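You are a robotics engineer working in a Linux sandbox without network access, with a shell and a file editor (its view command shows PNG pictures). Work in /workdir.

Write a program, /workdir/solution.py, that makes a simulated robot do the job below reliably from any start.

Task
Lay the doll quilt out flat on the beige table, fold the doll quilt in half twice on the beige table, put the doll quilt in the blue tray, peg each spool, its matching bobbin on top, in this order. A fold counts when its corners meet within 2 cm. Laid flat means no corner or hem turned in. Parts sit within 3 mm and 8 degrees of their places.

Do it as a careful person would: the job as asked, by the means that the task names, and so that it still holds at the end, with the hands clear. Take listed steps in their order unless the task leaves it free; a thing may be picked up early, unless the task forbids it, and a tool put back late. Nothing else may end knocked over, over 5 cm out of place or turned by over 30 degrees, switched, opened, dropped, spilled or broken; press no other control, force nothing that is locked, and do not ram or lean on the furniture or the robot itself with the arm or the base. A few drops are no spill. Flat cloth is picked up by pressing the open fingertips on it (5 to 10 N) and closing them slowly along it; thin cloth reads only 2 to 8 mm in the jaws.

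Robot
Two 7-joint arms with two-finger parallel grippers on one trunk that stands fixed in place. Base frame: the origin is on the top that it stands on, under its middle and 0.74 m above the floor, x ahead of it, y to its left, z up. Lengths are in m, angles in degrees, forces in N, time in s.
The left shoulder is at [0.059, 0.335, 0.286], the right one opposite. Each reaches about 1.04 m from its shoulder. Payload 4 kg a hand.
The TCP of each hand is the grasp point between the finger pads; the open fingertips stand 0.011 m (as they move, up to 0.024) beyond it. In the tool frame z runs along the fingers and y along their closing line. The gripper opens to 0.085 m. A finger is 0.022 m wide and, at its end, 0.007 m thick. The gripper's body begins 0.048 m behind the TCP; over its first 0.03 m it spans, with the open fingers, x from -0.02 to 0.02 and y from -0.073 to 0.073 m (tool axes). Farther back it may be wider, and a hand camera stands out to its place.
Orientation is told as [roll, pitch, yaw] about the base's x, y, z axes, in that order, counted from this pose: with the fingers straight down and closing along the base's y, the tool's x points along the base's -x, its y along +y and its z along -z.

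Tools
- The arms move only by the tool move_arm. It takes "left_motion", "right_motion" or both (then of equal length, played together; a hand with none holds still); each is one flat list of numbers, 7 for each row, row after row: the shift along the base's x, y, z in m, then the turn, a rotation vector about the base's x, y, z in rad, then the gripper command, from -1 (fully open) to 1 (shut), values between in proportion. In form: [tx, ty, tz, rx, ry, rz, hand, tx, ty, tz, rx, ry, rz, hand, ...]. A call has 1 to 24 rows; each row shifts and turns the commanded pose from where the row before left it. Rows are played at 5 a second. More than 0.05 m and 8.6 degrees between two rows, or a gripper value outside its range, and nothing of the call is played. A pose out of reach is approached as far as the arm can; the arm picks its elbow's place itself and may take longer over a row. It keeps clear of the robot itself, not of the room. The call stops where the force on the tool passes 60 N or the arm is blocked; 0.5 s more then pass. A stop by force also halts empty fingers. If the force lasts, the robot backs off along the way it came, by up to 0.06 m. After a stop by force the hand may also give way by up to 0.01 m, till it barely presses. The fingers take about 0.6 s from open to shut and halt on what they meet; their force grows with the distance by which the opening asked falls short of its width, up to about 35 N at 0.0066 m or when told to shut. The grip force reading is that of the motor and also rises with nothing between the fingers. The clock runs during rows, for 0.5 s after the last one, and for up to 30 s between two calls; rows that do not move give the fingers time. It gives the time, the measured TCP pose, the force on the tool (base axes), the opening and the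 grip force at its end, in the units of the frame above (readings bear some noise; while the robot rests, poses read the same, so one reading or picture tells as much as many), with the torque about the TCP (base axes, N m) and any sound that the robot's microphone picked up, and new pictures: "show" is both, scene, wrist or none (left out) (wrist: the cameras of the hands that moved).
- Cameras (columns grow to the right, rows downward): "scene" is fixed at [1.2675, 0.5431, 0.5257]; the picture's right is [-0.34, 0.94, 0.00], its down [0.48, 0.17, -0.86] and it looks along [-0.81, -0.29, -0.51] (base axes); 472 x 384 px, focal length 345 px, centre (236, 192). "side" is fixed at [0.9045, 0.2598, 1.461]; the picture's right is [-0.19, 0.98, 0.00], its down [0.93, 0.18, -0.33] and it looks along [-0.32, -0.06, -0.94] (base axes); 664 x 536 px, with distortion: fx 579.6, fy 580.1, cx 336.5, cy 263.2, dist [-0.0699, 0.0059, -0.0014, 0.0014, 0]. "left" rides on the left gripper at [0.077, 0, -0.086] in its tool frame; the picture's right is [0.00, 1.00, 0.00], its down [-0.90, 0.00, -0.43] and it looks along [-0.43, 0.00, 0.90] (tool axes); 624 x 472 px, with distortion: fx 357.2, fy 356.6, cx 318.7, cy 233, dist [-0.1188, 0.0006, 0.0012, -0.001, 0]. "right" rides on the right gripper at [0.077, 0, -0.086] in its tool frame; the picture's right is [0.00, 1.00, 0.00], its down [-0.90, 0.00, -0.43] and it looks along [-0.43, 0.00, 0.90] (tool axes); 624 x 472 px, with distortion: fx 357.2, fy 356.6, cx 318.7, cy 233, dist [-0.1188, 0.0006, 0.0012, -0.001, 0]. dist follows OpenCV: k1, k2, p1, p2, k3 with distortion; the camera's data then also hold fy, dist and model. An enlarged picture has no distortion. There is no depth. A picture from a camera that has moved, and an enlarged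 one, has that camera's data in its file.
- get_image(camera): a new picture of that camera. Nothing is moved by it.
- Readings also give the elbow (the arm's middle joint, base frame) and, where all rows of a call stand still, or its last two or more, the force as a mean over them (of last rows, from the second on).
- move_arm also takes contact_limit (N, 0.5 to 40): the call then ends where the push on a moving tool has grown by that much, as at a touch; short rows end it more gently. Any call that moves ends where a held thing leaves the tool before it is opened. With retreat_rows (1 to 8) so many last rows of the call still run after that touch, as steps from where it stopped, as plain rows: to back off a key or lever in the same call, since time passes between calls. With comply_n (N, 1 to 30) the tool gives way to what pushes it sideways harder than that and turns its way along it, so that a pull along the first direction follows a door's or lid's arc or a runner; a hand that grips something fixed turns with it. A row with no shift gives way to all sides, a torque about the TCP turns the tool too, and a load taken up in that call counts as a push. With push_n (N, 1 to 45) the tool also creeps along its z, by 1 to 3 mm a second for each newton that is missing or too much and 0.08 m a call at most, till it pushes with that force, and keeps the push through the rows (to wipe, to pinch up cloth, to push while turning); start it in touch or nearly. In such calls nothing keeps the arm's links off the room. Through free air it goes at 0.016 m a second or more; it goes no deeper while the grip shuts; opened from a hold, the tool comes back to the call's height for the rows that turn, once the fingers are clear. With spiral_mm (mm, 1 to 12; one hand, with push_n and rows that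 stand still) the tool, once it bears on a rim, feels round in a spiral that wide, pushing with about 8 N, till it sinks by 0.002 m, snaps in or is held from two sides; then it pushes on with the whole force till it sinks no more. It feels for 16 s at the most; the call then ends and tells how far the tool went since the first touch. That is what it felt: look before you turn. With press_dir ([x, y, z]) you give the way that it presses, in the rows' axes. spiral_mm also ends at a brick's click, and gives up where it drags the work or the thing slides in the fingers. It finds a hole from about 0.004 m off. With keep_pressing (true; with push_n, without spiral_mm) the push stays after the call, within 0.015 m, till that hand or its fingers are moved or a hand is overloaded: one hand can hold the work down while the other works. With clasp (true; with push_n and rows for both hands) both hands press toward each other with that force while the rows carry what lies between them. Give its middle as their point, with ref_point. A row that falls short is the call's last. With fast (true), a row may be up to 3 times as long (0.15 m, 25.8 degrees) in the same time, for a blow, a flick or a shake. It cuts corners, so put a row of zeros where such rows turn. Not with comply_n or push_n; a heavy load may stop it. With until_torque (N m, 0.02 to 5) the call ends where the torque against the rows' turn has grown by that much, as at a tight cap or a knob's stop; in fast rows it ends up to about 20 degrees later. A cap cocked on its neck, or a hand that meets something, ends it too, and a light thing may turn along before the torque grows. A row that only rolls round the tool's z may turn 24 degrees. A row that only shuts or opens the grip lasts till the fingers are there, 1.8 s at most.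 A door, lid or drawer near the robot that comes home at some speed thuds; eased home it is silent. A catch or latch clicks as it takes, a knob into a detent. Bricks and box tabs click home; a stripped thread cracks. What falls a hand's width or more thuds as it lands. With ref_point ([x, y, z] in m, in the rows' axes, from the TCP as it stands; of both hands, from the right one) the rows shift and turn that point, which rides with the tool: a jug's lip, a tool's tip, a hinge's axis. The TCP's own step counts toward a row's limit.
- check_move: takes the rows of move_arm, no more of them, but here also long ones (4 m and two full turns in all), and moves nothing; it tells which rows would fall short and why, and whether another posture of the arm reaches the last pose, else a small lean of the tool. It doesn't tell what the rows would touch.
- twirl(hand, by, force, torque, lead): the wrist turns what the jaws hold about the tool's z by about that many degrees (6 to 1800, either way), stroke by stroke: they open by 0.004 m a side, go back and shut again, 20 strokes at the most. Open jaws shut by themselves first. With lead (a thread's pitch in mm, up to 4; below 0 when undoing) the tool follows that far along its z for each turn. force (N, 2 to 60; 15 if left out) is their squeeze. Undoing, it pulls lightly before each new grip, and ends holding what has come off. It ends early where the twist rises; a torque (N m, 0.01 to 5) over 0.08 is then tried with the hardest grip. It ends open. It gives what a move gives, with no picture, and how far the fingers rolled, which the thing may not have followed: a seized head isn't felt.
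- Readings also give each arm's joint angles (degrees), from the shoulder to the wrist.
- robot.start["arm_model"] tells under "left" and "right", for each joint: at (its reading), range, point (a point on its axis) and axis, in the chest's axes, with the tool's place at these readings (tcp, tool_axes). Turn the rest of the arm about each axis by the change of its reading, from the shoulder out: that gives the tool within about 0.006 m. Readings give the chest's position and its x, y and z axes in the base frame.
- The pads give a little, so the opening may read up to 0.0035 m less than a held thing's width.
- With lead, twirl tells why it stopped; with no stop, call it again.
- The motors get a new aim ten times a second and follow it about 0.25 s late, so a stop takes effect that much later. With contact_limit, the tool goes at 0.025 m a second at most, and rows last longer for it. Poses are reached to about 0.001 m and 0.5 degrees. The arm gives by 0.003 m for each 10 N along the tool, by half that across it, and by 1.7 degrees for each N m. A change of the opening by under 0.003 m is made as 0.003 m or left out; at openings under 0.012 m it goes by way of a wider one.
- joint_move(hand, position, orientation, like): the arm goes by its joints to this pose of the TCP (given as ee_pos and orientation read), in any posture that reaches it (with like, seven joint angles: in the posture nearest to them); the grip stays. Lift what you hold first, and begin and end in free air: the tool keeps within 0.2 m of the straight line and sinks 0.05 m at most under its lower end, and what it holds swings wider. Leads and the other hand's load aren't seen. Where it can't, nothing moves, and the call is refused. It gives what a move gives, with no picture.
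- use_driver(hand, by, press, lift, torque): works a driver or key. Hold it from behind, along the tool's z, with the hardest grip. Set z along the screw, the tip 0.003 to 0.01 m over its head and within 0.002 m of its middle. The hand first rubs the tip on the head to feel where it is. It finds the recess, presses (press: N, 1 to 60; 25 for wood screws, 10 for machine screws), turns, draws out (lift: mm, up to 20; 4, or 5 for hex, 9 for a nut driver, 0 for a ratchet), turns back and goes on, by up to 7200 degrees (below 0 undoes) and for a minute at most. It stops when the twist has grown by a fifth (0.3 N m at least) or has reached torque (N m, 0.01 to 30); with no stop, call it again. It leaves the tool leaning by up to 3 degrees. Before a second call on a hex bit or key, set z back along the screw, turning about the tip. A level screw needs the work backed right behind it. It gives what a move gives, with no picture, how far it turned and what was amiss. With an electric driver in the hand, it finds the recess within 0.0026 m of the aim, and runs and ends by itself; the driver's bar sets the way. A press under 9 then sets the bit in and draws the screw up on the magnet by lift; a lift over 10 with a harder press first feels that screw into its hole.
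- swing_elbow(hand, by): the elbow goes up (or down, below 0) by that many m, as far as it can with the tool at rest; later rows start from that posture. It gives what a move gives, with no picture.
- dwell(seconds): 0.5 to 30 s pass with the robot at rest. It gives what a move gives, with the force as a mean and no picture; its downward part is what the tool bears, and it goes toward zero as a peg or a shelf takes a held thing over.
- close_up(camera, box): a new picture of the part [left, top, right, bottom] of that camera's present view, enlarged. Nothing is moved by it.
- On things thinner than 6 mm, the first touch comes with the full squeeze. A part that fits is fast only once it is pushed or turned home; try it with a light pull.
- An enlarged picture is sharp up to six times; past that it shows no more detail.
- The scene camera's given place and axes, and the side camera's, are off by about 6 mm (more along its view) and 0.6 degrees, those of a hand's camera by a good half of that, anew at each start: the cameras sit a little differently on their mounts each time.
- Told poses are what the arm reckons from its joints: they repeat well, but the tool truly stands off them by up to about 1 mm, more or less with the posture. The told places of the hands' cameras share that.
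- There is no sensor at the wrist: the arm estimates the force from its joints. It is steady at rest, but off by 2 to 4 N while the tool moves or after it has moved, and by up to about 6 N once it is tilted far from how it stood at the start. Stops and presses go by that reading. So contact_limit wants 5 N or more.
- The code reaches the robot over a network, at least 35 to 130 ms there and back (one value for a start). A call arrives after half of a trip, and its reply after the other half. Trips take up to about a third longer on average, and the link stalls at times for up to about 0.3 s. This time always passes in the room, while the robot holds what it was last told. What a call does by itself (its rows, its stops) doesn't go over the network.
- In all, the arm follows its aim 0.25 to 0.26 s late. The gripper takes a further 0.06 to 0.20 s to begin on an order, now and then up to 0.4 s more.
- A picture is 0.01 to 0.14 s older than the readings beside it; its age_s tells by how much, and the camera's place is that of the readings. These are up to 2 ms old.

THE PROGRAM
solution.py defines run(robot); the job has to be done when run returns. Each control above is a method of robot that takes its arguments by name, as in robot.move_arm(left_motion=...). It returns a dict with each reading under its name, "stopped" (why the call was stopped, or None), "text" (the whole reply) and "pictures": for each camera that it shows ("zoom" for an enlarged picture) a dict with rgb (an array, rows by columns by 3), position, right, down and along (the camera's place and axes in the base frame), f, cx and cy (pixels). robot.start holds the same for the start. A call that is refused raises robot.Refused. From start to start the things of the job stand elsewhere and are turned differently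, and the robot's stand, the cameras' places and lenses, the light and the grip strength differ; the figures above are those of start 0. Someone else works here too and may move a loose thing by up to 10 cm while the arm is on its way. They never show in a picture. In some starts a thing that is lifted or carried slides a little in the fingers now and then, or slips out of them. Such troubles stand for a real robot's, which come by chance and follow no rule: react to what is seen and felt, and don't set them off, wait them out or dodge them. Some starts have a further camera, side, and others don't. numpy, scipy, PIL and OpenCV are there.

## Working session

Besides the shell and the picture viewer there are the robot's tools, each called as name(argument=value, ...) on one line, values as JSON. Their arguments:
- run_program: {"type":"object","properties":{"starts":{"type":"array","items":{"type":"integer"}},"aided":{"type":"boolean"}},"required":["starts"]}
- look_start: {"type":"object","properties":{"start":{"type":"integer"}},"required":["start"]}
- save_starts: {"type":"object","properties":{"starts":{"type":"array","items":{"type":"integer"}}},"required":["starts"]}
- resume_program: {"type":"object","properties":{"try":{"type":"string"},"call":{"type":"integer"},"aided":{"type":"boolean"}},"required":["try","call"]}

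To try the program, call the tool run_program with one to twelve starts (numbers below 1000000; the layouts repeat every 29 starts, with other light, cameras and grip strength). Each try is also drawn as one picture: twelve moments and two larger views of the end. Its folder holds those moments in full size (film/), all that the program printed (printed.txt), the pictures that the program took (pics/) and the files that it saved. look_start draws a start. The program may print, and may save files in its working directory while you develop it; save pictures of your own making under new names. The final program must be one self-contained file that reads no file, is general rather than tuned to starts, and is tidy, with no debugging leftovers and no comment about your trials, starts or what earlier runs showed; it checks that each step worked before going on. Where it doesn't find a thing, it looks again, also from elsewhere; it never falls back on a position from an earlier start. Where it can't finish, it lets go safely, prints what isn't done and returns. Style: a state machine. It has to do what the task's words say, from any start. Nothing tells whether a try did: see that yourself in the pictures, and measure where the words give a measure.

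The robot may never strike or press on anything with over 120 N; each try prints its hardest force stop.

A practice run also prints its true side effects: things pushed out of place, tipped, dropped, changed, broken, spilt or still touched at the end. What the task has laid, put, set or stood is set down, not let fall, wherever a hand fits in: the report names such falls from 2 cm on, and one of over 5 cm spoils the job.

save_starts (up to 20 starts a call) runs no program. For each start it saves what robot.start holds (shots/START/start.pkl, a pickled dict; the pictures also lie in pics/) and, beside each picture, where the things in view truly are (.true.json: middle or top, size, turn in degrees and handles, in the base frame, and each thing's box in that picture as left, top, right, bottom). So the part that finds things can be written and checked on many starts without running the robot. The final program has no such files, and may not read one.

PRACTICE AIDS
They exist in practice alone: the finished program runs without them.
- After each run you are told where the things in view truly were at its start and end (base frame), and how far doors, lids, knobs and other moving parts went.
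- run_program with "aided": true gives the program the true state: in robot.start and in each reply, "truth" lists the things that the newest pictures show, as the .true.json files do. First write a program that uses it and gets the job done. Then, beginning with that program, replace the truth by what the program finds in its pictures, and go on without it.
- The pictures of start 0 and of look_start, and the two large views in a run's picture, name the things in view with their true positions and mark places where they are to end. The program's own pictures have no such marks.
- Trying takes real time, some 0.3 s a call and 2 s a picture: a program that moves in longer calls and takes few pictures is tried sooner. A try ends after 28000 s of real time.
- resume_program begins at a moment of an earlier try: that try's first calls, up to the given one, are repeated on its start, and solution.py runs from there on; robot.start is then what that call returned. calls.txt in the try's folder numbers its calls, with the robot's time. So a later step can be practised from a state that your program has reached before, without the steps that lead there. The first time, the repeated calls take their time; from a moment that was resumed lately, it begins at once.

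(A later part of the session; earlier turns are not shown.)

View /tmp/m.png

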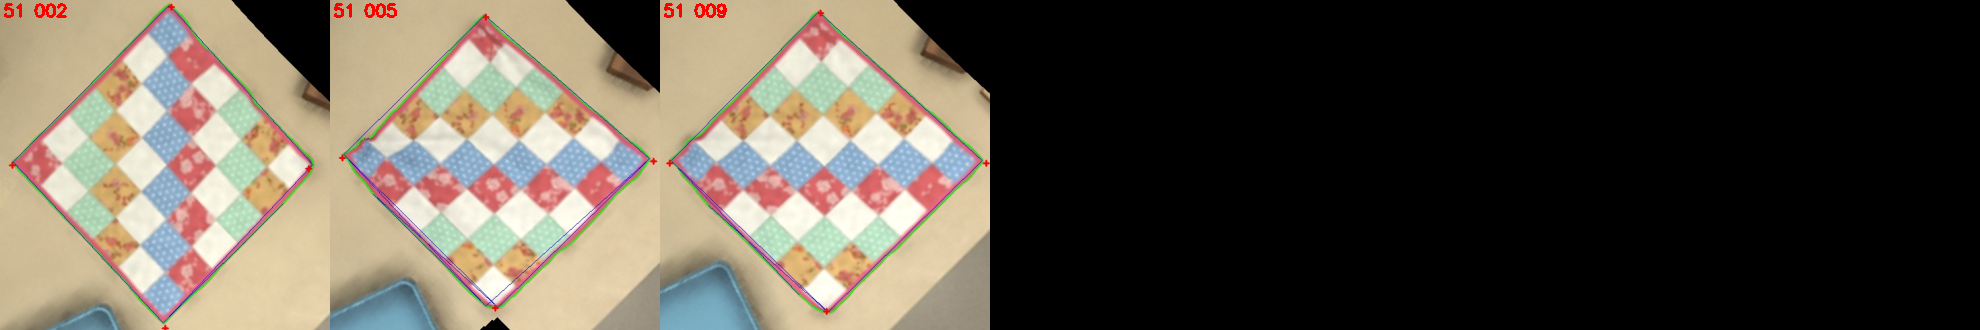

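```bash
cd /workdir && wc -l src/*.py && ls runs/078_start51 | head -80 && tail -30 runs/078_start51/printed.txt
```

```text
   305 src/a_core.py
   224 src/b_vision.py
   172 src/c_things.py
   206 src/d_quilt.py
    72 src/e_scene.py
   539 src/f_cloth.py
   286 src/g_parts.py
   254 src/h_job.py
  2058 total
calls.txt
film
film.png
log.txt
pics
printed.txt
q002.jpg
q005.jpg
q009.jpg
solution.py
v001_right.pkl
v001_right.png
v002_left.pkl
v002_left.png
v003_left.pkl
v003_left.png
v004_right.pkl
v004_right.png
v005_right.pkl
v005_right.png
v006_left.pkl
v006_left.png
v007_right.pkl
v007_right.png
v008_right.pkl
v008_right.png
v009_right.pkl
v009_right.png
v010_left.pkl
v010_left.png
v011_right.pkl
v011_right.png
v012_left.pkl
v012_left.png
v013_right.pkl
v013_right.png
```

```bash
cd /workdir && cat src/a_core.py src/b_vision.py
```

```text
"""Lay out the doll quilt, fold it twice, put it in the tray, then peg the spools and bobbins.

Lengths are in metres and angles in degrees, in the robot's base frame. A hand's pose is its
TCP, a yaw, and a tilt: the level vector along which the fingers lean off straight down. The
hand's camera sits on the side opposite to the yaw's direction.
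"""
from contextlib import suppress
from dataclasses import dataclass
from enum import Enum
from itertools import product, takewhile

import cv2
import numpy as np
from scipy import ndimage
from scipy.spatial import cKDTree
from scipy.spatial.transform import Rotation

HANDS = ("left", "right")
SHOULDER = {"left": np.array([0.06, 0.33, 0.286]), "right": np.array([0.06, -0.33, 0.286])}
PARKING = {"left": np.array([0.46, 0.53, 0.25]), "right": np.array([0.46, -0.36, 0.25])}
ROOM_BEHIND = {"left": 0.025, "right": 0.1}
UPPER_ARM, FOREARM, WRIST_TO_TCP = 0.421, 0.314, 0.309
FULL_GAP = 0.085
CAMERA_IN_TOOL = np.array([0.077, 0.0, -0.086])
CAMERA_PITCH = 25.5
FINGER_OUTLINE = np.array([[0.0081, 0.050, 0.011], [0.0081, 0.043, 0.011],
                           [-0.0115, 0.043, 0.011], [-0.0115, 0.043, -0.015]])

# The table that carries the robot: U runs along it, V across it away from its front edge.
TABLE_YAW = 45.0
U = np.array([np.cos(np.radians(TABLE_YAW)), np.sin(np.radians(TABLE_YAW))])
V = np.array([-U[1], U[0]])
TABLE_U, TABLE_V = (-0.53, 0.89), (-0.464, 0.336)
FRONT_EDGE = -0.476
WALL_ROOM = 0.13
TABLE_RGB = np.array([198.0, 180.0, 143.0])


class Mishap(Exception):
    """A step went wrong; the hands let go and the step is tried afresh."""


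# ---------------------------------------------------------------------------- geometry

def norm(v):
    return float(np.linalg.norm(v))


def unit(v):
    return np.asarray(v, float) / max(norm(v), 1e-9)


def heading(v):
    return float(np.degrees(np.arctan2(v[1], v[0])))


def along(angle):
    return np.array([np.cos(np.radians(angle)), np.sin(np.radians(angle))])


def across(v):
    return np.array([-v[1], v[0]])


def wrap(angle):
    return (angle + 180.0) % 360.0 - 180.0


def at(xy, z):
    return np.array([xy[0], xy[1], z], float)


def on_table(points, margin=0.0):
    u, v = points[..., :2] @ U, points[..., :2] @ V
    return ((u > TABLE_U[0] + margin) & (u < TABLE_U[1] - margin)
            & (v > TABLE_V[0] + margin) & (v < TABLE_V[1] - margin))


@dataclass
class Rect:
    centre: np.ndarray
    angle: float
    size: tuple

    @property
    def axes(self):
        return np.array([along(self.angle), along(self.angle + 90)])

    def distance(self, points):
        """Distance of points from the outline, below zero inside."""
        over = abs((points[..., :2] - self.centre) @ self.axes.T) - np.array(self.size) / 2
        return np.linalg.norm(np.maximum(over, 0), axis=-1) + np.minimum(over.max(-1), 0)

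    def grid(self, step):
        a, b = (np.linspace(-s / 2, s / 2, int(s / step) + 2) for s in self.size)
        return self.centre + np.stack(np.meshgrid(a, b), -1).reshape(-1, 2) @ self.axes

    def rim(self, step):
        points = self.grid(step)
        return points[self.distance(points) > -step / 4]


# ---------------------------------------------------------------------------- arms

def tool_axes(yaw, tilt=(0.0, 0.0)):
    lean = Rotation.from_rotvec(np.radians([tilt[1], -tilt[0], 0.0]))
    return (lean * Rotation.from_euler("z", yaw, degrees=True)).as_matrix() @ np.diag([-1.0, 1.0, -1.0])


def attitude(axes):
    """The yaw and tilt that give these tool axes."""
    tilt = unit(axes[:2, 2]) * np.degrees(np.arccos(np.clip(-axes[2, 2], -1, 1)))
    return heading((tool_axes(0.0) @ tool_axes(0.0, tilt).T @ axes)[:, 1]) - 90, tilt


def leaning(yaw, lean):
    """The tilt that turns the hand about its closing line, bringing the camera over the tips."""
    return -lean * along(yaw)


def easy_yaw(hand, xy):
    """The yaw that leaves the last joint in the middle of its range."""
    return heading(np.asarray(xy)[:2] - SHOULDER[hand][:2]) + 180.0


def in_reach(hand, p, yaw, tilt):
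    """Whether the arm takes this pose with its elbow up, room left in its joints, and clear of the wall."""
    fingers = tool_axes(yaw, tilt)[:, 2]
    wrist = p - WRIST_TO_TCP * fingers - SHOULDER[hand]
    far, out = norm(wrist), norm(wrist[:2])
    if not 0.27 < far < 0.712 or out < 0.2 or abs(wrap(yaw - easy_yaw(hand, p))) > 163:
        return False
    if max(p[:2] @ V, (SHOULDER[hand] + wrist)[:2] @ V) > TABLE_V[1] - WALL_ROOM:
        return False
    slope = np.arctan2(wrist[2], out) - np.arccos((far**2 + FOREARM**2 - UPPER_ARM**2) / (2 * far * FOREARM))
    forearm = at(unit(wrist[:2]) * np.cos(slope), np.sin(slope))
    elbow_out = out - FOREARM * np.cos(slope)
    return bool(forearm @ fingers > np.cos(np.radians(106)) and elbow_out > -ROOM_BEHIND[hand])


def reaching_tilt(hand, p):
    """The least lean, away from the shoulder or toward it, that brings p within reach."""
    yaw = easy_yaw(hand, p)
    for lean in sorted(range(-30, 60), key=abs):
        if in_reach(hand, p, yaw, leaning(yaw, lean)):
            return leaning(yaw, lean)
    return leaning(yaw, 45.0)


def tip_reach(gap):
    """How far the fingertips stand beyond the TCP."""
    return float(np.interp(gap, [0.0, 0.04, 0.06, 0.08, FULL_GAP], [0.0245, 0.024, 0.0205, 0.014, 0.011]))


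def hand_boxes(gap):
    """The hand as boxes (middle, half size) in the tool frame; the fingers come first."""
    tip, half = tip_reach(gap), gap / 2
    boxes = []
    for side in (-1, 1):
        boxes += [((0, side * (half + 0.004), tip - 0.007), (0.011, 0.004, 0.007)),
                  ((0, side * (half + 0.008), tip - 0.026), (0.011, 0.008, 0.012)),
                  ((0, side * (half + 0.012), tip - 0.050), (0.018, 0.020, 0.012))]
    boxes += [((0, 0, -0.066), (0.02, 0.052 + half / 2, 0.018)),
              ((0, 0, -0.19), (0.045, 0.05, 0.11)),
              ((0.072, 0, -0.105), (0.028, 0.045, 0.022))]
    return np.array(boxes, float)


def clearance(p, axes, gap, points):
    """The least distance between the hand in this pose and any of the points."""
    if not len(points):
        return 1.0
    boxes = hand_boxes(gap)
    over = abs(((points - p) @ axes)[:, None] - boxes[:, 0]) - boxes[:, 1]
    return float((np.linalg.norm(np.maximum(over, 0), axis=-1) + np.minimum(over.max(-1), 0)).min())


def grip_command(gap):
    return float(np.clip(1 - 2 * gap / FULL_GAP, -1, 1))


class Arms:
    """Moves the two hands through way points and keeps their latest readings."""

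    def __init__(self, robot):
        self.robot = robot
        self.read = robot.start
        self.grip = {h: grip_command(self.gap(h)) for h in HANDS}

    def pos(self, hand):
        return np.array(self.read[hand + "_ee_pos"], float)

    def axes(self, hand):
        turn = Rotation.from_euler("xyz", self.read[hand + "_orientation"], degrees=True)
        return turn.as_matrix() @ tool_axes(0.0)

    def gap(self, hand):
        return self.read[hand + "_finger_gap"]

    def joints(self, hand):
        return self.read[hand + "_joint angles"]

    def pose(self, hand):
        """[x, y, z, yaw, tilt x, tilt y], the yaw counted as the last joint is wound."""
        p, (yaw, tilt) = self.pos(hand), attitude(self.axes(hand))
        wound = easy_yaw(hand, p) + self.joints(hand)[6] * (-1 if hand == "left" else 1)
        return np.array([*p, wound + wrap(yaw - wound), *tilt])

    def play(self, rows, may_stop=False, **options):
        """Plays rows for one hand or both; tells whether they were cut short."""
        for first in range(0, len(next(iter(rows.values()))), 24):
            part = {h: np.array(r[first:first + 24], float) for h, r in rows.items()}
            self.read = self.robot.move_arm(**{h + "_motion": r.ravel().tolist() for h, r in part.items()}, **options)
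            self.grip.update({h: r[-1, 6] for h, r in part.items()})
            if self.read["stopped"]:
                if may_stop or "contact_limit" in options:
                    return True
                raise Mishap(self.read["stopped"])
        return False

    def move(self, ways, step=0.045, **options):
        """Takes hands through way points: dicts with any of p, yaw, tilt and gap.

        What a way point leaves out stays as it is; the tilt "reach" is the least that serves.
        """
        if "left" in ways:
            self.mind_wall()
        now = {h: self.pose(h) for h in ways}
        axes = {h: self.axes(h) for h in ways}
        grip = dict(self.grip)
        rows = {h: [] for h in ways}
        for leg in zip(*ways.values()):
            change, count = {}, 1
            for hand, way in zip(ways, leg):
                p = np.array(way.get("p", now[hand][:3]), float)
                middle = easy_yaw(hand, p)
                yaw = middle + wrap(way["yaw"] - middle) if "yaw" in way else now[hand][3]
                tilt = way.get("tilt", now[hand][4:])
                tilt = reaching_tilt(hand, p) if isinstance(tilt, str) else tilt
                change[hand] = np.array([*p, yaw, *tilt]) - now[hand]
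                if "gap" in way:
                    grip[hand] = grip_command(way["gap"])
                count = max(count, int(np.ceil(norm(change[hand][:3]) / step - 1e-6)),
                            int(np.ceil(norm(change[hand][3:]) / 7.7)))
            for hand in ways:
                for _ in range(count):
                    now[hand] = now[hand] + change[hand] / count
                    turned = tool_axes(now[hand][3], now[hand][4:])
                    turn = Rotation.from_matrix(turned @ axes[hand].T).as_rotvec()
                    rows[hand].append([*change[hand][:3] / count, *turn, grip[hand]])
                    axes[hand] = turned
        stopped = self.play(rows, **options)
        for hand in ways:
            if not stopped and not options.get("may_stop") and norm(self.pos(hand) - now[hand][:3]) > 0.02:
                log('   SHORT', hand, self.pos(hand), now[hand].round(3), self.joints(hand), self.read['text'][:400])  #DBG
                raise Mishap("the %s hand falls short" % hand)
        return stopped

    def go(self, hand, *ways, **options):
        return self.move({hand: ways}, **options)

    def travel(self, hand, p, yaw, tilt, height=0.15, **way):
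        """Goes to a pose by rising first, swinging round the shoulder no lower than height, then sinking."""
        start, ways = self.pose(hand), []
        if norm(start[:2] - p[:2]) > 0.02 and start[2] < height - 0.01:
            start[2] = height
            ways.append(dict(p=start[:3]))
        middle = easy_yaw(hand, p)
        end = np.array([*p[:2], max(p[2], height), middle + wrap(yaw - middle), *tilt])
        radii = [norm(q[:2] - SHOULDER[hand][:2]) for q in (start, end)]
        for t in np.linspace(0, 1, 2 + int(abs(middle - easy_yaw(hand, start)) / 20))[1:]:
            q = start + t * (end - start)
            q[:2] = SHOULDER[hand][:2] + unit(q[:2] - SHOULDER[hand][:2]) * np.interp(t, [0, 1], radii)
            ways.append(dict(p=q[:3], yaw=q[3], tilt=q[4:], **way))
        if p[2] < height:
            ways.append(dict(p=p))
        self.go(hand, *ways)

    def park(self, hand):
        """Takes a hand out of the other one's way and out of its pictures."""
        p = PARKING[hand]
        if norm(self.pos(hand) - p) > 0.08:
            self.travel(hand, p, TABLE_YAW + 180, (0.0, 0.0), gap=FULL_GAP)
        self.straighten(hand)

    def straighten(self, hand):
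        """Brings the elbow back up over the line from shoulder to hand where it has strayed. For free air only."""
        joints, p = self.joints(hand), self.pos(hand)
        if abs(joints[2]) > 40:
            swing = heading(p - SHOULDER[hand]) * (-1 if hand == "left" else 1)
            with suppress(self.robot.Refused):
                self.read = self.robot.joint_move(hand=hand, position=p.tolist(), orientation=self.read[hand + "_orientation"],
                                                  like=[swing, 20, 0, joints[3], 0, 60, joints[6]])
            log('straighten', hand, joints, self.joints(hand), (self.pos(hand) - p).round(4))  #DBG

    def mind_wall(self):
        """Swings the left elbow up, the hand at rest, where it has strayed toward the wall."""
        if self.joints("left")[2] < -30 and self.joints("left")[1] > 25 and np.array(self.read["left_elbow"][:2]) @ V > TABLE_V[1] - 1.5 * WALL_ROOM:
            before = self.joints("left"), self.pos("left"), self.read["left_elbow"]  #DBG
            with suppress(self.robot.Refused):
                self.read = self.robot.swing_elbow(hand="left", by=0.2)
            log('SWING', before[0], self.joints("left"), (self.pos("left") - before[1]).round(4), before[2], self.read["left_elbow"])  #DBG

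    def set_gap(self, hands, gap):
        self.move({h: [dict(gap=gap)] * 3 for h in hands})


# ---------------------------------------------------------------------------- cameras

def sample(image, xy):
    """Reads an image between its pixels, at an array of (column, row) pairs."""
    flat = np.asarray(xy, np.float32).reshape(-1, 2)
    padded = np.resize(flat, (1 + len(flat) // 1024, 1024, 2))
    values = cv2.remap(image, padded, None, cv2.INTER_LINEAR, borderMode=cv2.BORDER_REPLICATE)
    return values.reshape(-1, *image.shape[2:])[:len(flat)].reshape(np.shape(xy)[:-1] + image.shape[2:])


def hsv(rgb):
    """Hue in degrees, saturation, and brightness as a share of the table's."""
    h, s, v = cv2.cvtColor(np.asarray(rgb, np.float32).reshape(-1, 1, 3), cv2.COLOR_RGB2HSV).T
    return tuple(c.reshape(np.shape(rgb)[:-1]) for c in (h, s, v / TABLE_RGB[0]))


def chroma(rgb):
    return rgb / np.maximum(rgb.sum(-1, keepdims=True), 1.0)


def disc(radius):
    return cv2.getStructuringElement(cv2.MORPH_ELLIPSE, (2 * int(radius) + 1,) * 2)


def morph(mask, operation, radius):
    return cv2.morphologyEx(mask.astype(np.uint8), operation, disc(max(radius, 1))) > 0


@dataclass
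class Plan:
    """A picture redrawn as seen from straight above, true to scale at one height."""
    points: np.ndarray
    rgb: np.ndarray
    seen: np.ndarray
    step: float

    def xy(self, pixels):
        return self.points[0, 0, :2] + np.asarray(pixels, float) * self.step

    def pixel(self, xy):
        return (np.asarray(xy)[..., :2] - self.points[0, 0, :2]) / self.step


class View:
    """A hand camera's picture, with its colours balanced on the table's."""

    def __init__(self, picture, tcp, tool, gap, mount, cast):
        self.picture, self.tcp, self.tool, self.gap, self.mount = picture, tcp, tool, gap, mount
        self.axes = np.array([picture[k] for k in ("right", "down", "along")], float)
        self.focal = np.array([picture["f"], picture.get("fy", picture["f"])])
        self.middle = np.array([picture["cx"], picture["cy"]])
        self.rgb = picture["rgb"].astype(np.float32)
        self.cast = self.table_colour(cast)
        self.rgb *= (TABLE_RGB / self.cast).astype(np.float32)

    @property
    def origin(self):
        return np.array(self.picture["position"]) + self.tool @ self.mount

    def bearings(self, points):
        local = (points - self.origin) @ self.axes.T
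        return local[..., :2] / np.maximum(local[..., 2:], 1e-3)

    def pixels(self, points):
        n = np.clip(self.bearings(points), -1.3, 1.3)
        k1, k2, p1, p2, k3 = self.picture.get("dist", [0.0] * 5)
        x, y, r2 = n[..., 0], n[..., 1], (n**2).sum(-1)
        radial = 1 + r2 * (k1 + r2 * (k2 + r2 * k3))
        bent = np.stack([x * radial + 2 * p1 * x * y + p2 * (r2 + 2 * x * x),
                         y * radial + 2 * p2 * x * y + p1 * (r2 + 2 * y * y)], -1)
        return bent * self.focal + self.middle

    def colours(self, points):
        return sample(self.rgb, self.pixels(points))

    def sees(self, points):
        """Which points lie in the picture and aren't behind the camera's own fingers."""
        corners = np.array(np.meshgrid([-1, 1], [-1, 1], [-1, 1])).reshape(3, -1).T
        hidden = np.zeros((600, 600), np.uint8)
        for middle, half in hand_boxes(self.gap)[:7]:
            outline = self.bearings(self.tcp + (middle + corners * (half + 0.0015)) @ self.tool.T)
            cv2.fillConvexPoly(hidden, cv2.convexHull((outline * 200 + 300).astype(np.int32)), 255)
        n, px = self.bearings(points), self.pixels(points)
        inside = ((px > 1) & (px < np.array(self.rgb.shape[1::-1]) - 2) & (abs(n) < 1.2)).all(-1)
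        return inside & (sample(hidden, np.clip(n, -1.4, 1.4) * 200 + 300) == 0)

    def table_colour(self, cast):
        """The table's colour in this picture; cast is what it was in the camera's last one."""
        ground = self.grid(self.origin[:2], 1.2 * self.origin[2], 0.0, self.origin[2] / 40)
        colours = self.colours(ground[self.sees(ground) & on_table(ground, 0.01)])
        if cast is None:
            cast = np.median(colours, 0)
        for tolerance in (0.03, 0.015):
            alike = colours[np.linalg.norm(chroma(colours) - chroma(cast), axis=-1) < tolerance]
            if len(alike) > 150:
                cast = np.median(alike, 0)
        return cast

    @staticmethod
    def grid(centre, half, z, step):
        ticks = np.arange(-half, half + step / 2, step)
        x, y = np.meshgrid(centre[0] + ticks, centre[1] + ticks)
        return np.stack([x, y, np.full_like(x, z)], -1)

    def plan(self, centre, half, z, step):
        points = self.grid(centre, half, z, step)
        return Plan(points, self.colours(points), self.sees(points), step)

    def overview(self, z):
        """A coarse plan of about all that the picture shows."""
        return self.plan(self.slide(self.origin + self.axes[2], z), 0.85 * self.origin[2], z, 0.002)

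    def slide(self, point, z):
        """Where the line of sight through a point meets another height."""
        ray = point - self.origin
        return self.origin + ray * (z - self.origin[2]) / ray[2]


def fit_mount(view):
    """How far the camera sits from its told place, found from the outline of the open fingers."""
    edge, outward = [], []
    for side in (-1, 1):
        corners = view.tcp + (FINGER_OUTLINE * [1, side, 1]) @ view.tool.T
        for a, b in zip(corners, corners[1:]):
            edge += [a + (b - a) * t for t in np.linspace(0.2, 0.8, 10)]
            outward += [side * across(unit(view.pixels(b) - view.pixels(a)))] * 10
    edge, outward = np.array(edge), np.array(outward)
    light = cv2.GaussianBlur(view.rgb.max(2), (0, 0), 0.8)

    def contrast(shifts_mm, width):
        pixels = view.pixels(edge - (0.001 * shifts_mm @ view.tool.T)[..., None, :])
        step = sample(light, pixels + outward * width) - sample(light, pixels - outward * width)
        return np.sqrt(np.maximum(step, 0) + 5).mean(-1)

    shifts = np.array(np.meshgrid(*[np.arange(-14, 14.1, 0.7)] * 3)).reshape(3, -1).T
    best = shifts[contrast(shifts, 1.5).argmax()]
    fine = best + shifts[abs(shifts).max(1) < 7.1] / 6
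    return view.mount + 0.001 * fine[contrast(fine, 0.7).argmax()]


def triangulate(sightings):
    """The point nearest to the lines of sight (view, point), and by how much they miss it."""
    flats = [np.eye(3) - np.outer(*[unit(p - view.origin)] * 2) for view, p in sightings]
    point = np.linalg.solve(sum(flats), sum(f @ p for f, (_, p) in zip(flats, sightings)))
    return point, max(norm(f @ (point - p)) for f, (_, p) in zip(flats, sightings))


def fit_rect(plan, mask, size, least):
    """The rectangle of this size that best covers the mask.

    None if the mask fills under least of it, or if much of it lies outside the picture.
    """
    if (mask & plan.seen).sum() * plan.step**2 < least * size[0] * size[1]:
        return None
    reach = int(np.hypot(*size) / 2 / plan.step) + 4
    solid = cv2.blur((mask & plan.seen).astype(np.float32), (reach, reach), borderType=cv2.BORDER_CONSTANT)
    window = tuple(slice(max(i - 2 * reach, 0), i + 2 * reach) for i in np.unravel_index(solid.argmax(), solid.shape))
    plan, mask = Plan(plan.points[window], plan.rgb[window], plan.seen[window], plan.step), mask[window]
    weight = np.where(plan.seen, np.where(mask, 1.0, -0.5), 0.0).astype(np.float32)
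    offsets = View.grid((0, 0), reach * plan.step, 0, plan.step)

    def best_at(angle):
        depth = Rect(np.zeros(2), angle, size).distance(offsets) / plan.step
        kernel = (1.5 * np.clip(0.5 - depth, 0, 1) - 0.5 * np.clip(3.5 - depth, 0, 1)).astype(np.float32)
        fit = cv2.filter2D(weight, -1, kernel, borderType=cv2.BORDER_CONSTANT)
        _, score, _, pixel = cv2.minMaxLoc(fit)
        return score, angle, pixel

    _, angle, _ = max(map(best_at, range(0, 180, 6)))
    _, angle, pixel = max(map(best_at, np.arange(angle - 4, angle + 5)))
    rect = Rect(plan.xy(pixel), float(angle), size)
    seen = plan.seen & (rect.distance(plan.points) < 0)
    cells = size[0] * size[1] / plan.step**2
    return rect if (mask & seen).sum() > least * cells and seen.sum() > 0.85 * cells else None


class Eyes:
    """Takes pictures with the hand cameras; the first few of each also calibrate it."""

    def __init__(self, arms):
        self.arms = arms
        self.mounts = {h: [] for h in HANDS}
        self.cast = {}
        self.last = self.last_hand = None

    def look(self, hand):
        picture = self.arms.robot.get_image(camera=hand)["pictures"][hand]
        view = View(picture, self.arms.pos(hand), self.arms.axes(hand), self.arms.gap(hand),
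                    np.zeros(3), self.cast.get(hand))
        self.cast[hand] = view.cast
        if len(self.mounts[hand]) < 5 and view.gap > FULL_GAP - 0.001:
            self.mounts[hand].append(fit_mount(view))
            log('mount', hand, self.mounts[hand][-1].round(4))  #DBG
        if self.mounts[hand]:
            view.mount = np.median(self.mounts[hand], 0)
        keep(view, hand)  #DBG
        self.last, self.last_hand = view, hand
        return view

    def enlarge(self, point, half):
        """An enlarged part of the last picture, so far round a point."""
        view = self.last
        middle, reach = view.pixels(point), half * view.focal[0] / norm(point - view.origin)
        box = np.clip([middle - reach, middle + reach], 0, view.rgb.shape[1::-1]).astype(int)
        picture = self.arms.robot.close_up(camera=self.last_hand, box=box.ravel().tolist())["pictures"]["zoom"]
        view = View(picture, view.tcp, view.tool, view.gap, view.mount, view.cast)
        keep(view, 'zoom')  #DBG
        return view

    def look_down(self, hand, xy, height, yaw=None):
        """Takes a picture of a spot, with open fingers, from as nearly straight above as the arm can."""
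        for yaw in [yaw] * (yaw is not None) + [easy_yaw(hand, xy)]:
            for slant in sorted(range(-20, 31, 2), key=abs):
                tilt = leaning(yaw, CAMERA_PITCH + slant)
                camera = at(xy + height * np.tan(np.radians(slant)) * along(yaw), height)
                p = camera - tool_axes(yaw, tilt) @ CAMERA_IN_TOOL
                if in_reach(hand, p, yaw, tilt):
                    self.arms.travel(hand, p, yaw, tilt, height=min(p[2], 0.15), gap=FULL_GAP)
                    if p[2] > 0.2:
                        self.arms.straighten(hand)
                    return self.look(hand)
        raise Mishap("the camera can't be brought over the spot")
```

```bash
cd /workdir && cat src/d_quilt.py
```

```text
# ---------------------------------------------------------------------------- the quilt's shape

QUILT_SIDE, QUILT_TOP = 0.335, 0.003
OUTLINE_STEP = 0.002
CORNER_GAP, CURL = 0.011, 0.011
BINDING_WIDTH = 0.007
PATCH_HUE_GAP = 6.0


@dataclass
class Edge:
    """A nearly straight stretch of the outline, running counterclockwise, and the share of it that is hem."""
    points: np.ndarray
    hem: float

    @property
    def length(self):
        return norm(self.points[-1] - self.points[0])

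    @property
    def inward(self):
        return across(unit(self.points[-1] - self.points[0]))

    @property
    def depths(self):
        """How far inside the straight line between its ends each of its points lies."""
        return (self.points - self.points[0]) @ self.inward

    def spots(self, first, last):
        """Its points so far from its first end and so far from its last."""
        walked = (self.points - self.points[0]) @ -across(self.inward)
        return [self.points[abs(walked - distance).argmin()] for distance in (first, self.length - last)]


class Quilt:
    """The quilt as seen from above: its outline, which parts of that are hem, and its long edges."""

    def __init__(self, plan, mask, binding):
        self.plan, self.mask, self.binding = plan, mask, binding
        self.area = mask.sum() * plan.step**2
        self.share = self.area / QUILT_SIDE**2
        self.centre = plan.points[mask][:, :2].mean(0)
        contours, _ = cv2.findContours(mask.astype(np.uint8), cv2.RETR_EXTERNAL, cv2.CHAIN_APPROX_NONE)
        rim = ndimage.gaussian_filter1d(plan.xy(max(contours, key=len)[::-1, 0]), 1.5, axis=0, mode="wrap")
        walked = np.r_[0, np.cumsum(np.linalg.norm(np.diff(rim, axis=0), axis=1))]
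        self.outline = np.stack([np.interp(np.arange(0, walked[-1], OUTLINE_STEP), walked, c) for c in rim.T], 1)
        ahead, behind = (self.direction(*span) for span in ((0, 8), (-8, 0)))
        self.turn = np.degrees(np.angle(ahead / behind))
        inward = self.direction(-3, 3) * 1j
        self.inward = np.c_[inward.real, inward.imag]
        self.hidden = self.outline[~self.probe(plan.seen, -0.007)]
        bound = np.sum([self.probe(binding, depth) for depth in np.arange(0.001, 0.0075, 0.001)], 0) > 1
        self.is_hem = ndimage.median_filter(bound & self.probe(plan.seen, -0.007), 7, mode="wrap")
        self.edges = self.straight_edges()
        self.hem_depth = morph(binding, cv2.MORPH_OPEN, 1) * ndimage.distance_transform_edt(mask) * plan.step

    def direction(self, start, end):
        """The outline's direction between two offsets from each of its points, as complex numbers."""
        chord = (np.roll(self.outline, -end, 0) - np.roll(self.outline, -start, 0)) @ [1, 1j] + 1e-9
        return chord / abs(chord)

    def probe(self, mask, depth):
        return sample(mask.astype(np.float32), self.plan.pixel(self.outline + depth * self.inward)) > 0.5

    def inward_at(self, index):
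        """The direction from a point of the outline toward the bulk of the cloth near it."""
        near = self.plan.points[self.mask][:, :2] - self.outline[index]
        return unit(near[np.linalg.norm(near, axis=1) < 0.045].mean(0))

    def covers(self, xy):
        return sample(self.mask.astype(np.float32), self.plan.pixel(xy)) > 0.5

    def straight_edges(self):
        """The long edges that run between the bends of its convex hull."""
        count = len(self.outline)
        hull = cv2.approxPolyDP(cv2.convexHull(self.outline.astype(np.float32)), 0.006, True)[:, 0]
        bends = np.sort(cKDTree(self.outline).query(hull)[1])
        runs = [np.arange(first, first + (last - first) % count + 1) % count
                for step in (1, 2, 3) for first, last in zip(bends, np.roll(bends, -step))]
        edges = [Edge(self.outline[run], self.is_hem[run].mean()) for run in runs]
        return [edge for edge in edges if edge.length > 0.22 and edge.depths.min() > -0.018]

    def sticks_out(self, edge):
        """Whether the edge lies alone near one of its ends, another layer's hem showing a little way inside."""
        depths = np.arange(0.013, 0.1, 0.001)
        for spot in edge.spots(0.045, 0.045):
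            hems = depths[sample(self.hem_depth.astype(np.float32), self.plan.pixel(spot + depths[:, None] * edge.inward)) > 0.012]
            if len(hems) and hems[-1] > 0.022:
                return True
        return False

    def hem_inside(self, depth):
        """The length of hem that shows so far inside the outline, or farther."""
        return (self.hem_depth > depth).sum() * self.plan.step**2 / BINDING_WIDTH

    @property
    def sides_in(self):
        """Whether one of the hems that run across the table is turned in or pleated."""
        return self.box.size[0] < QUILT_SIDE - 0.013 or self.is_hem[abs(self.inward @ U) > 0.8].mean() < 0.88

    @property
    def box(self):
        """The least rectangle round it, its first axis the one nearer to the table's length."""
        middle, size, angle = cv2.minAreaRect(self.outline.astype(np.float32) * 1000)
        turns = int(np.round((TABLE_YAW - angle) / 90))
        return Rect(np.array(middle) / 1000, angle + 90 * turns, tuple(np.roll(size, turns) / 1000))

    @property
    def corners(self):
        """Where its sides, drawn on straight, meet near each corner of its box; counterclockwise."""
        box, corners = self.box, []
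        for signs in np.array([[1, 1], [-1, 1], [-1, -1], [1, -1]]):
            inset = np.array(box.size) / 2 - signs * ((self.outline - box.centre) @ box.axes.T)
            sides = [inset[(inset[:, k] < 0.03) & (abs(inset[:, 1 - k] - 0.06) < 0.022), k] for k in (0, 1)]
            inset = [np.median(side) if len(side) else 0.03 for side in sides]
            corners.append(box.centre + signs * (np.array(box.size) / 2 - inset) @ box.axes)
        return np.array(corners)

    @property
    def corner_gaps(self):
        """By how much the cloth falls short of each corner."""
        return np.where(self.covers(self.corners), 0.0, cKDTree(self.outline).query(self.corners)[0])

    def lies_out(self, slack):
        """Whether all four hems show, with their corners, and are at most so much short of their full length."""
        sides = np.linalg.norm(self.corners - np.roll(self.corners, 1, 0), axis=1)
        return bool(sides.min() > QUILT_SIDE - slack and self.share > 1 - 3.5 * slack and self.is_hem.mean() > 0.98 - 3.5 * slack
                    and self.corner_gaps.max() < CORNER_GAP)

    @property
    def flat(self):
        return self.lies_out(0.013)

    def folded(self, times, slack=0.0):
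        """Whether it is a full rectangle of the size that so many even folds leave."""
        long, short = sorted(self.box.size, reverse=True)
        half = QUILT_SIDE / 2
        longest, shortest = (QUILT_SIDE + 0.014, half + 0.009) if times == 1 else (half + 0.018, half + 0.009)
        slack += PAR.get('slack', 0.0)  #DBG
        return bool(longest - 0.03 - slack < long < longest + slack and half - 0.014 - slack < short < shortest + slack
                    and self.area > (0.88 - 4 * slack) * long * short and self.hem_inside(0.016 + slack) < 0.055)

    def drift(self, view, xy, slid=(0.0, 0.0), most=0.013):
        """How far the cloth round xy lies from where this plan has it once it is slid so far, by a closer view.

        None if the view doesn't show the same cloth there.
        """
        close = view.plan(xy + slid, 0.05, QUILT_TOP, 0.001)
        before = sample(self.plan.rgb, self.plan.pixel(View.grid(xy, 0.051 + most, QUILT_TOP, 0.001)))
        before, now = (cv2.GaussianBlur(chroma(rgb), (0, 0), 1.5) for rgb in (before, close.rgb))
        seen = morph(close.seen, cv2.MORPH_ERODE, 3)
        misfit = cv2.matchTemplate(before, now, cv2.TM_SQDIFF, mask=seen.astype(np.uint8)) / max(seen.sum(), 1)
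        misfit = cv2.resize(misfit, None, fx=5, fy=5, interpolation=cv2.INTER_CUBIC)
        least, _, pixel, _ = cv2.minMaxLoc(misfit)
        drift = ((misfit.shape[0] - 1) / 2 - np.array(pixel)) * 0.0002
        log('drift', drift.round(4), round(least / now[seen].var(0).sum(), 2))  #DBG
        return drift if least < 0.45 * now[seen].var(0).sum() and abs(drift).max() < most else None

    def still_at(self, view, xy):
        """Whether a closer view has cloth and bare table round xy about where this plan has."""
        close = view.plan(xy, 0.05, QUILT_TOP, 0.002)
        return (cloth_like(close.rgb) == self.covers(close.points))[close.seen].mean() > 0.6


def cloth_like(rgb):
    return np.linalg.norm(chroma(rgb) - chroma(TABLE_RGB), axis=-1) > 0.03


def binding_like(rgb):
    hue, saturation, _ = hsv(rgb)
    return (abs(wrap(hue + 13)) < 9.5) & (saturation > 0.38)


def corner_gap(view, corner, hems):
    """By how much the cloth falls short of a corner in a close view; hems are the directions of its two sides."""
    plan = view.plan(corner, 0.11, QUILT_TOP, 0.001)
    binding = morph(binding_like(cv2.GaussianBlur(plan.rgb, (0, 0), 1.0)) & plan.seen, cv2.MORPH_OPEN, 1)
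    places = (plan.points[binding][:, :2] - corner) @ np.transpose(hems)
    sides = [places[(places[:, k] < 0.03) & (abs(places[:, 1 - k] - 0.065) < 0.02), k] for k in (0, 1)]
    if min(map(len, sides)) < 40:
        raise Mishap("a corner of the quilt doesn't show")
    return np.sort((places - [np.percentile(side, 10) for side in sides]).sum(1))[3] / np.sqrt(2)


def find_quilt(views, near, scene):
    """The quilt in a plan pieced together from these views, or None."""
    points = View.grid(near, 0.4, QUILT_TOP, 0.001)
    plan = Plan(points, np.zeros(points.shape, np.float32), np.zeros(points.shape[:2], bool), 0.001)
    other = np.zeros_like(plan.seen)
    for view in views:
        new = view.sees(points) & ~plan.seen
        rgb = view.colours(points)
        plan.rgb[new] = rgb[new]
        plan.seen |= new
        other[new] = scene.shows_things(view, points[new], cv2.GaussianBlur(rgb, (0, 0), 1.5)[new])
    rgb = cv2.GaussianBlur(plan.rgb, (0, 0), 1.0)
    usable = morph(plan.seen, cv2.MORPH_ERODE, 2) & on_table(points, 0.004) & ~other
    binding = binding_like(rgb) & usable
    cloth = ndimage.binary_fill_holes(morph(cloth_like(rgb) & usable, cv2.MORPH_CLOSE, 2))
    labels, count = ndimage.label(morph(cloth, cv2.MORPH_OPEN, 2))
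    votes = np.bincount(labels[binding], minlength=count + 2)[1:]
    if votes.max() < 150:
        return None
    return Quilt(plan, morph(labels == 1 + votes.argmax(), cv2.MORPH_ERODE, 2), binding)
```

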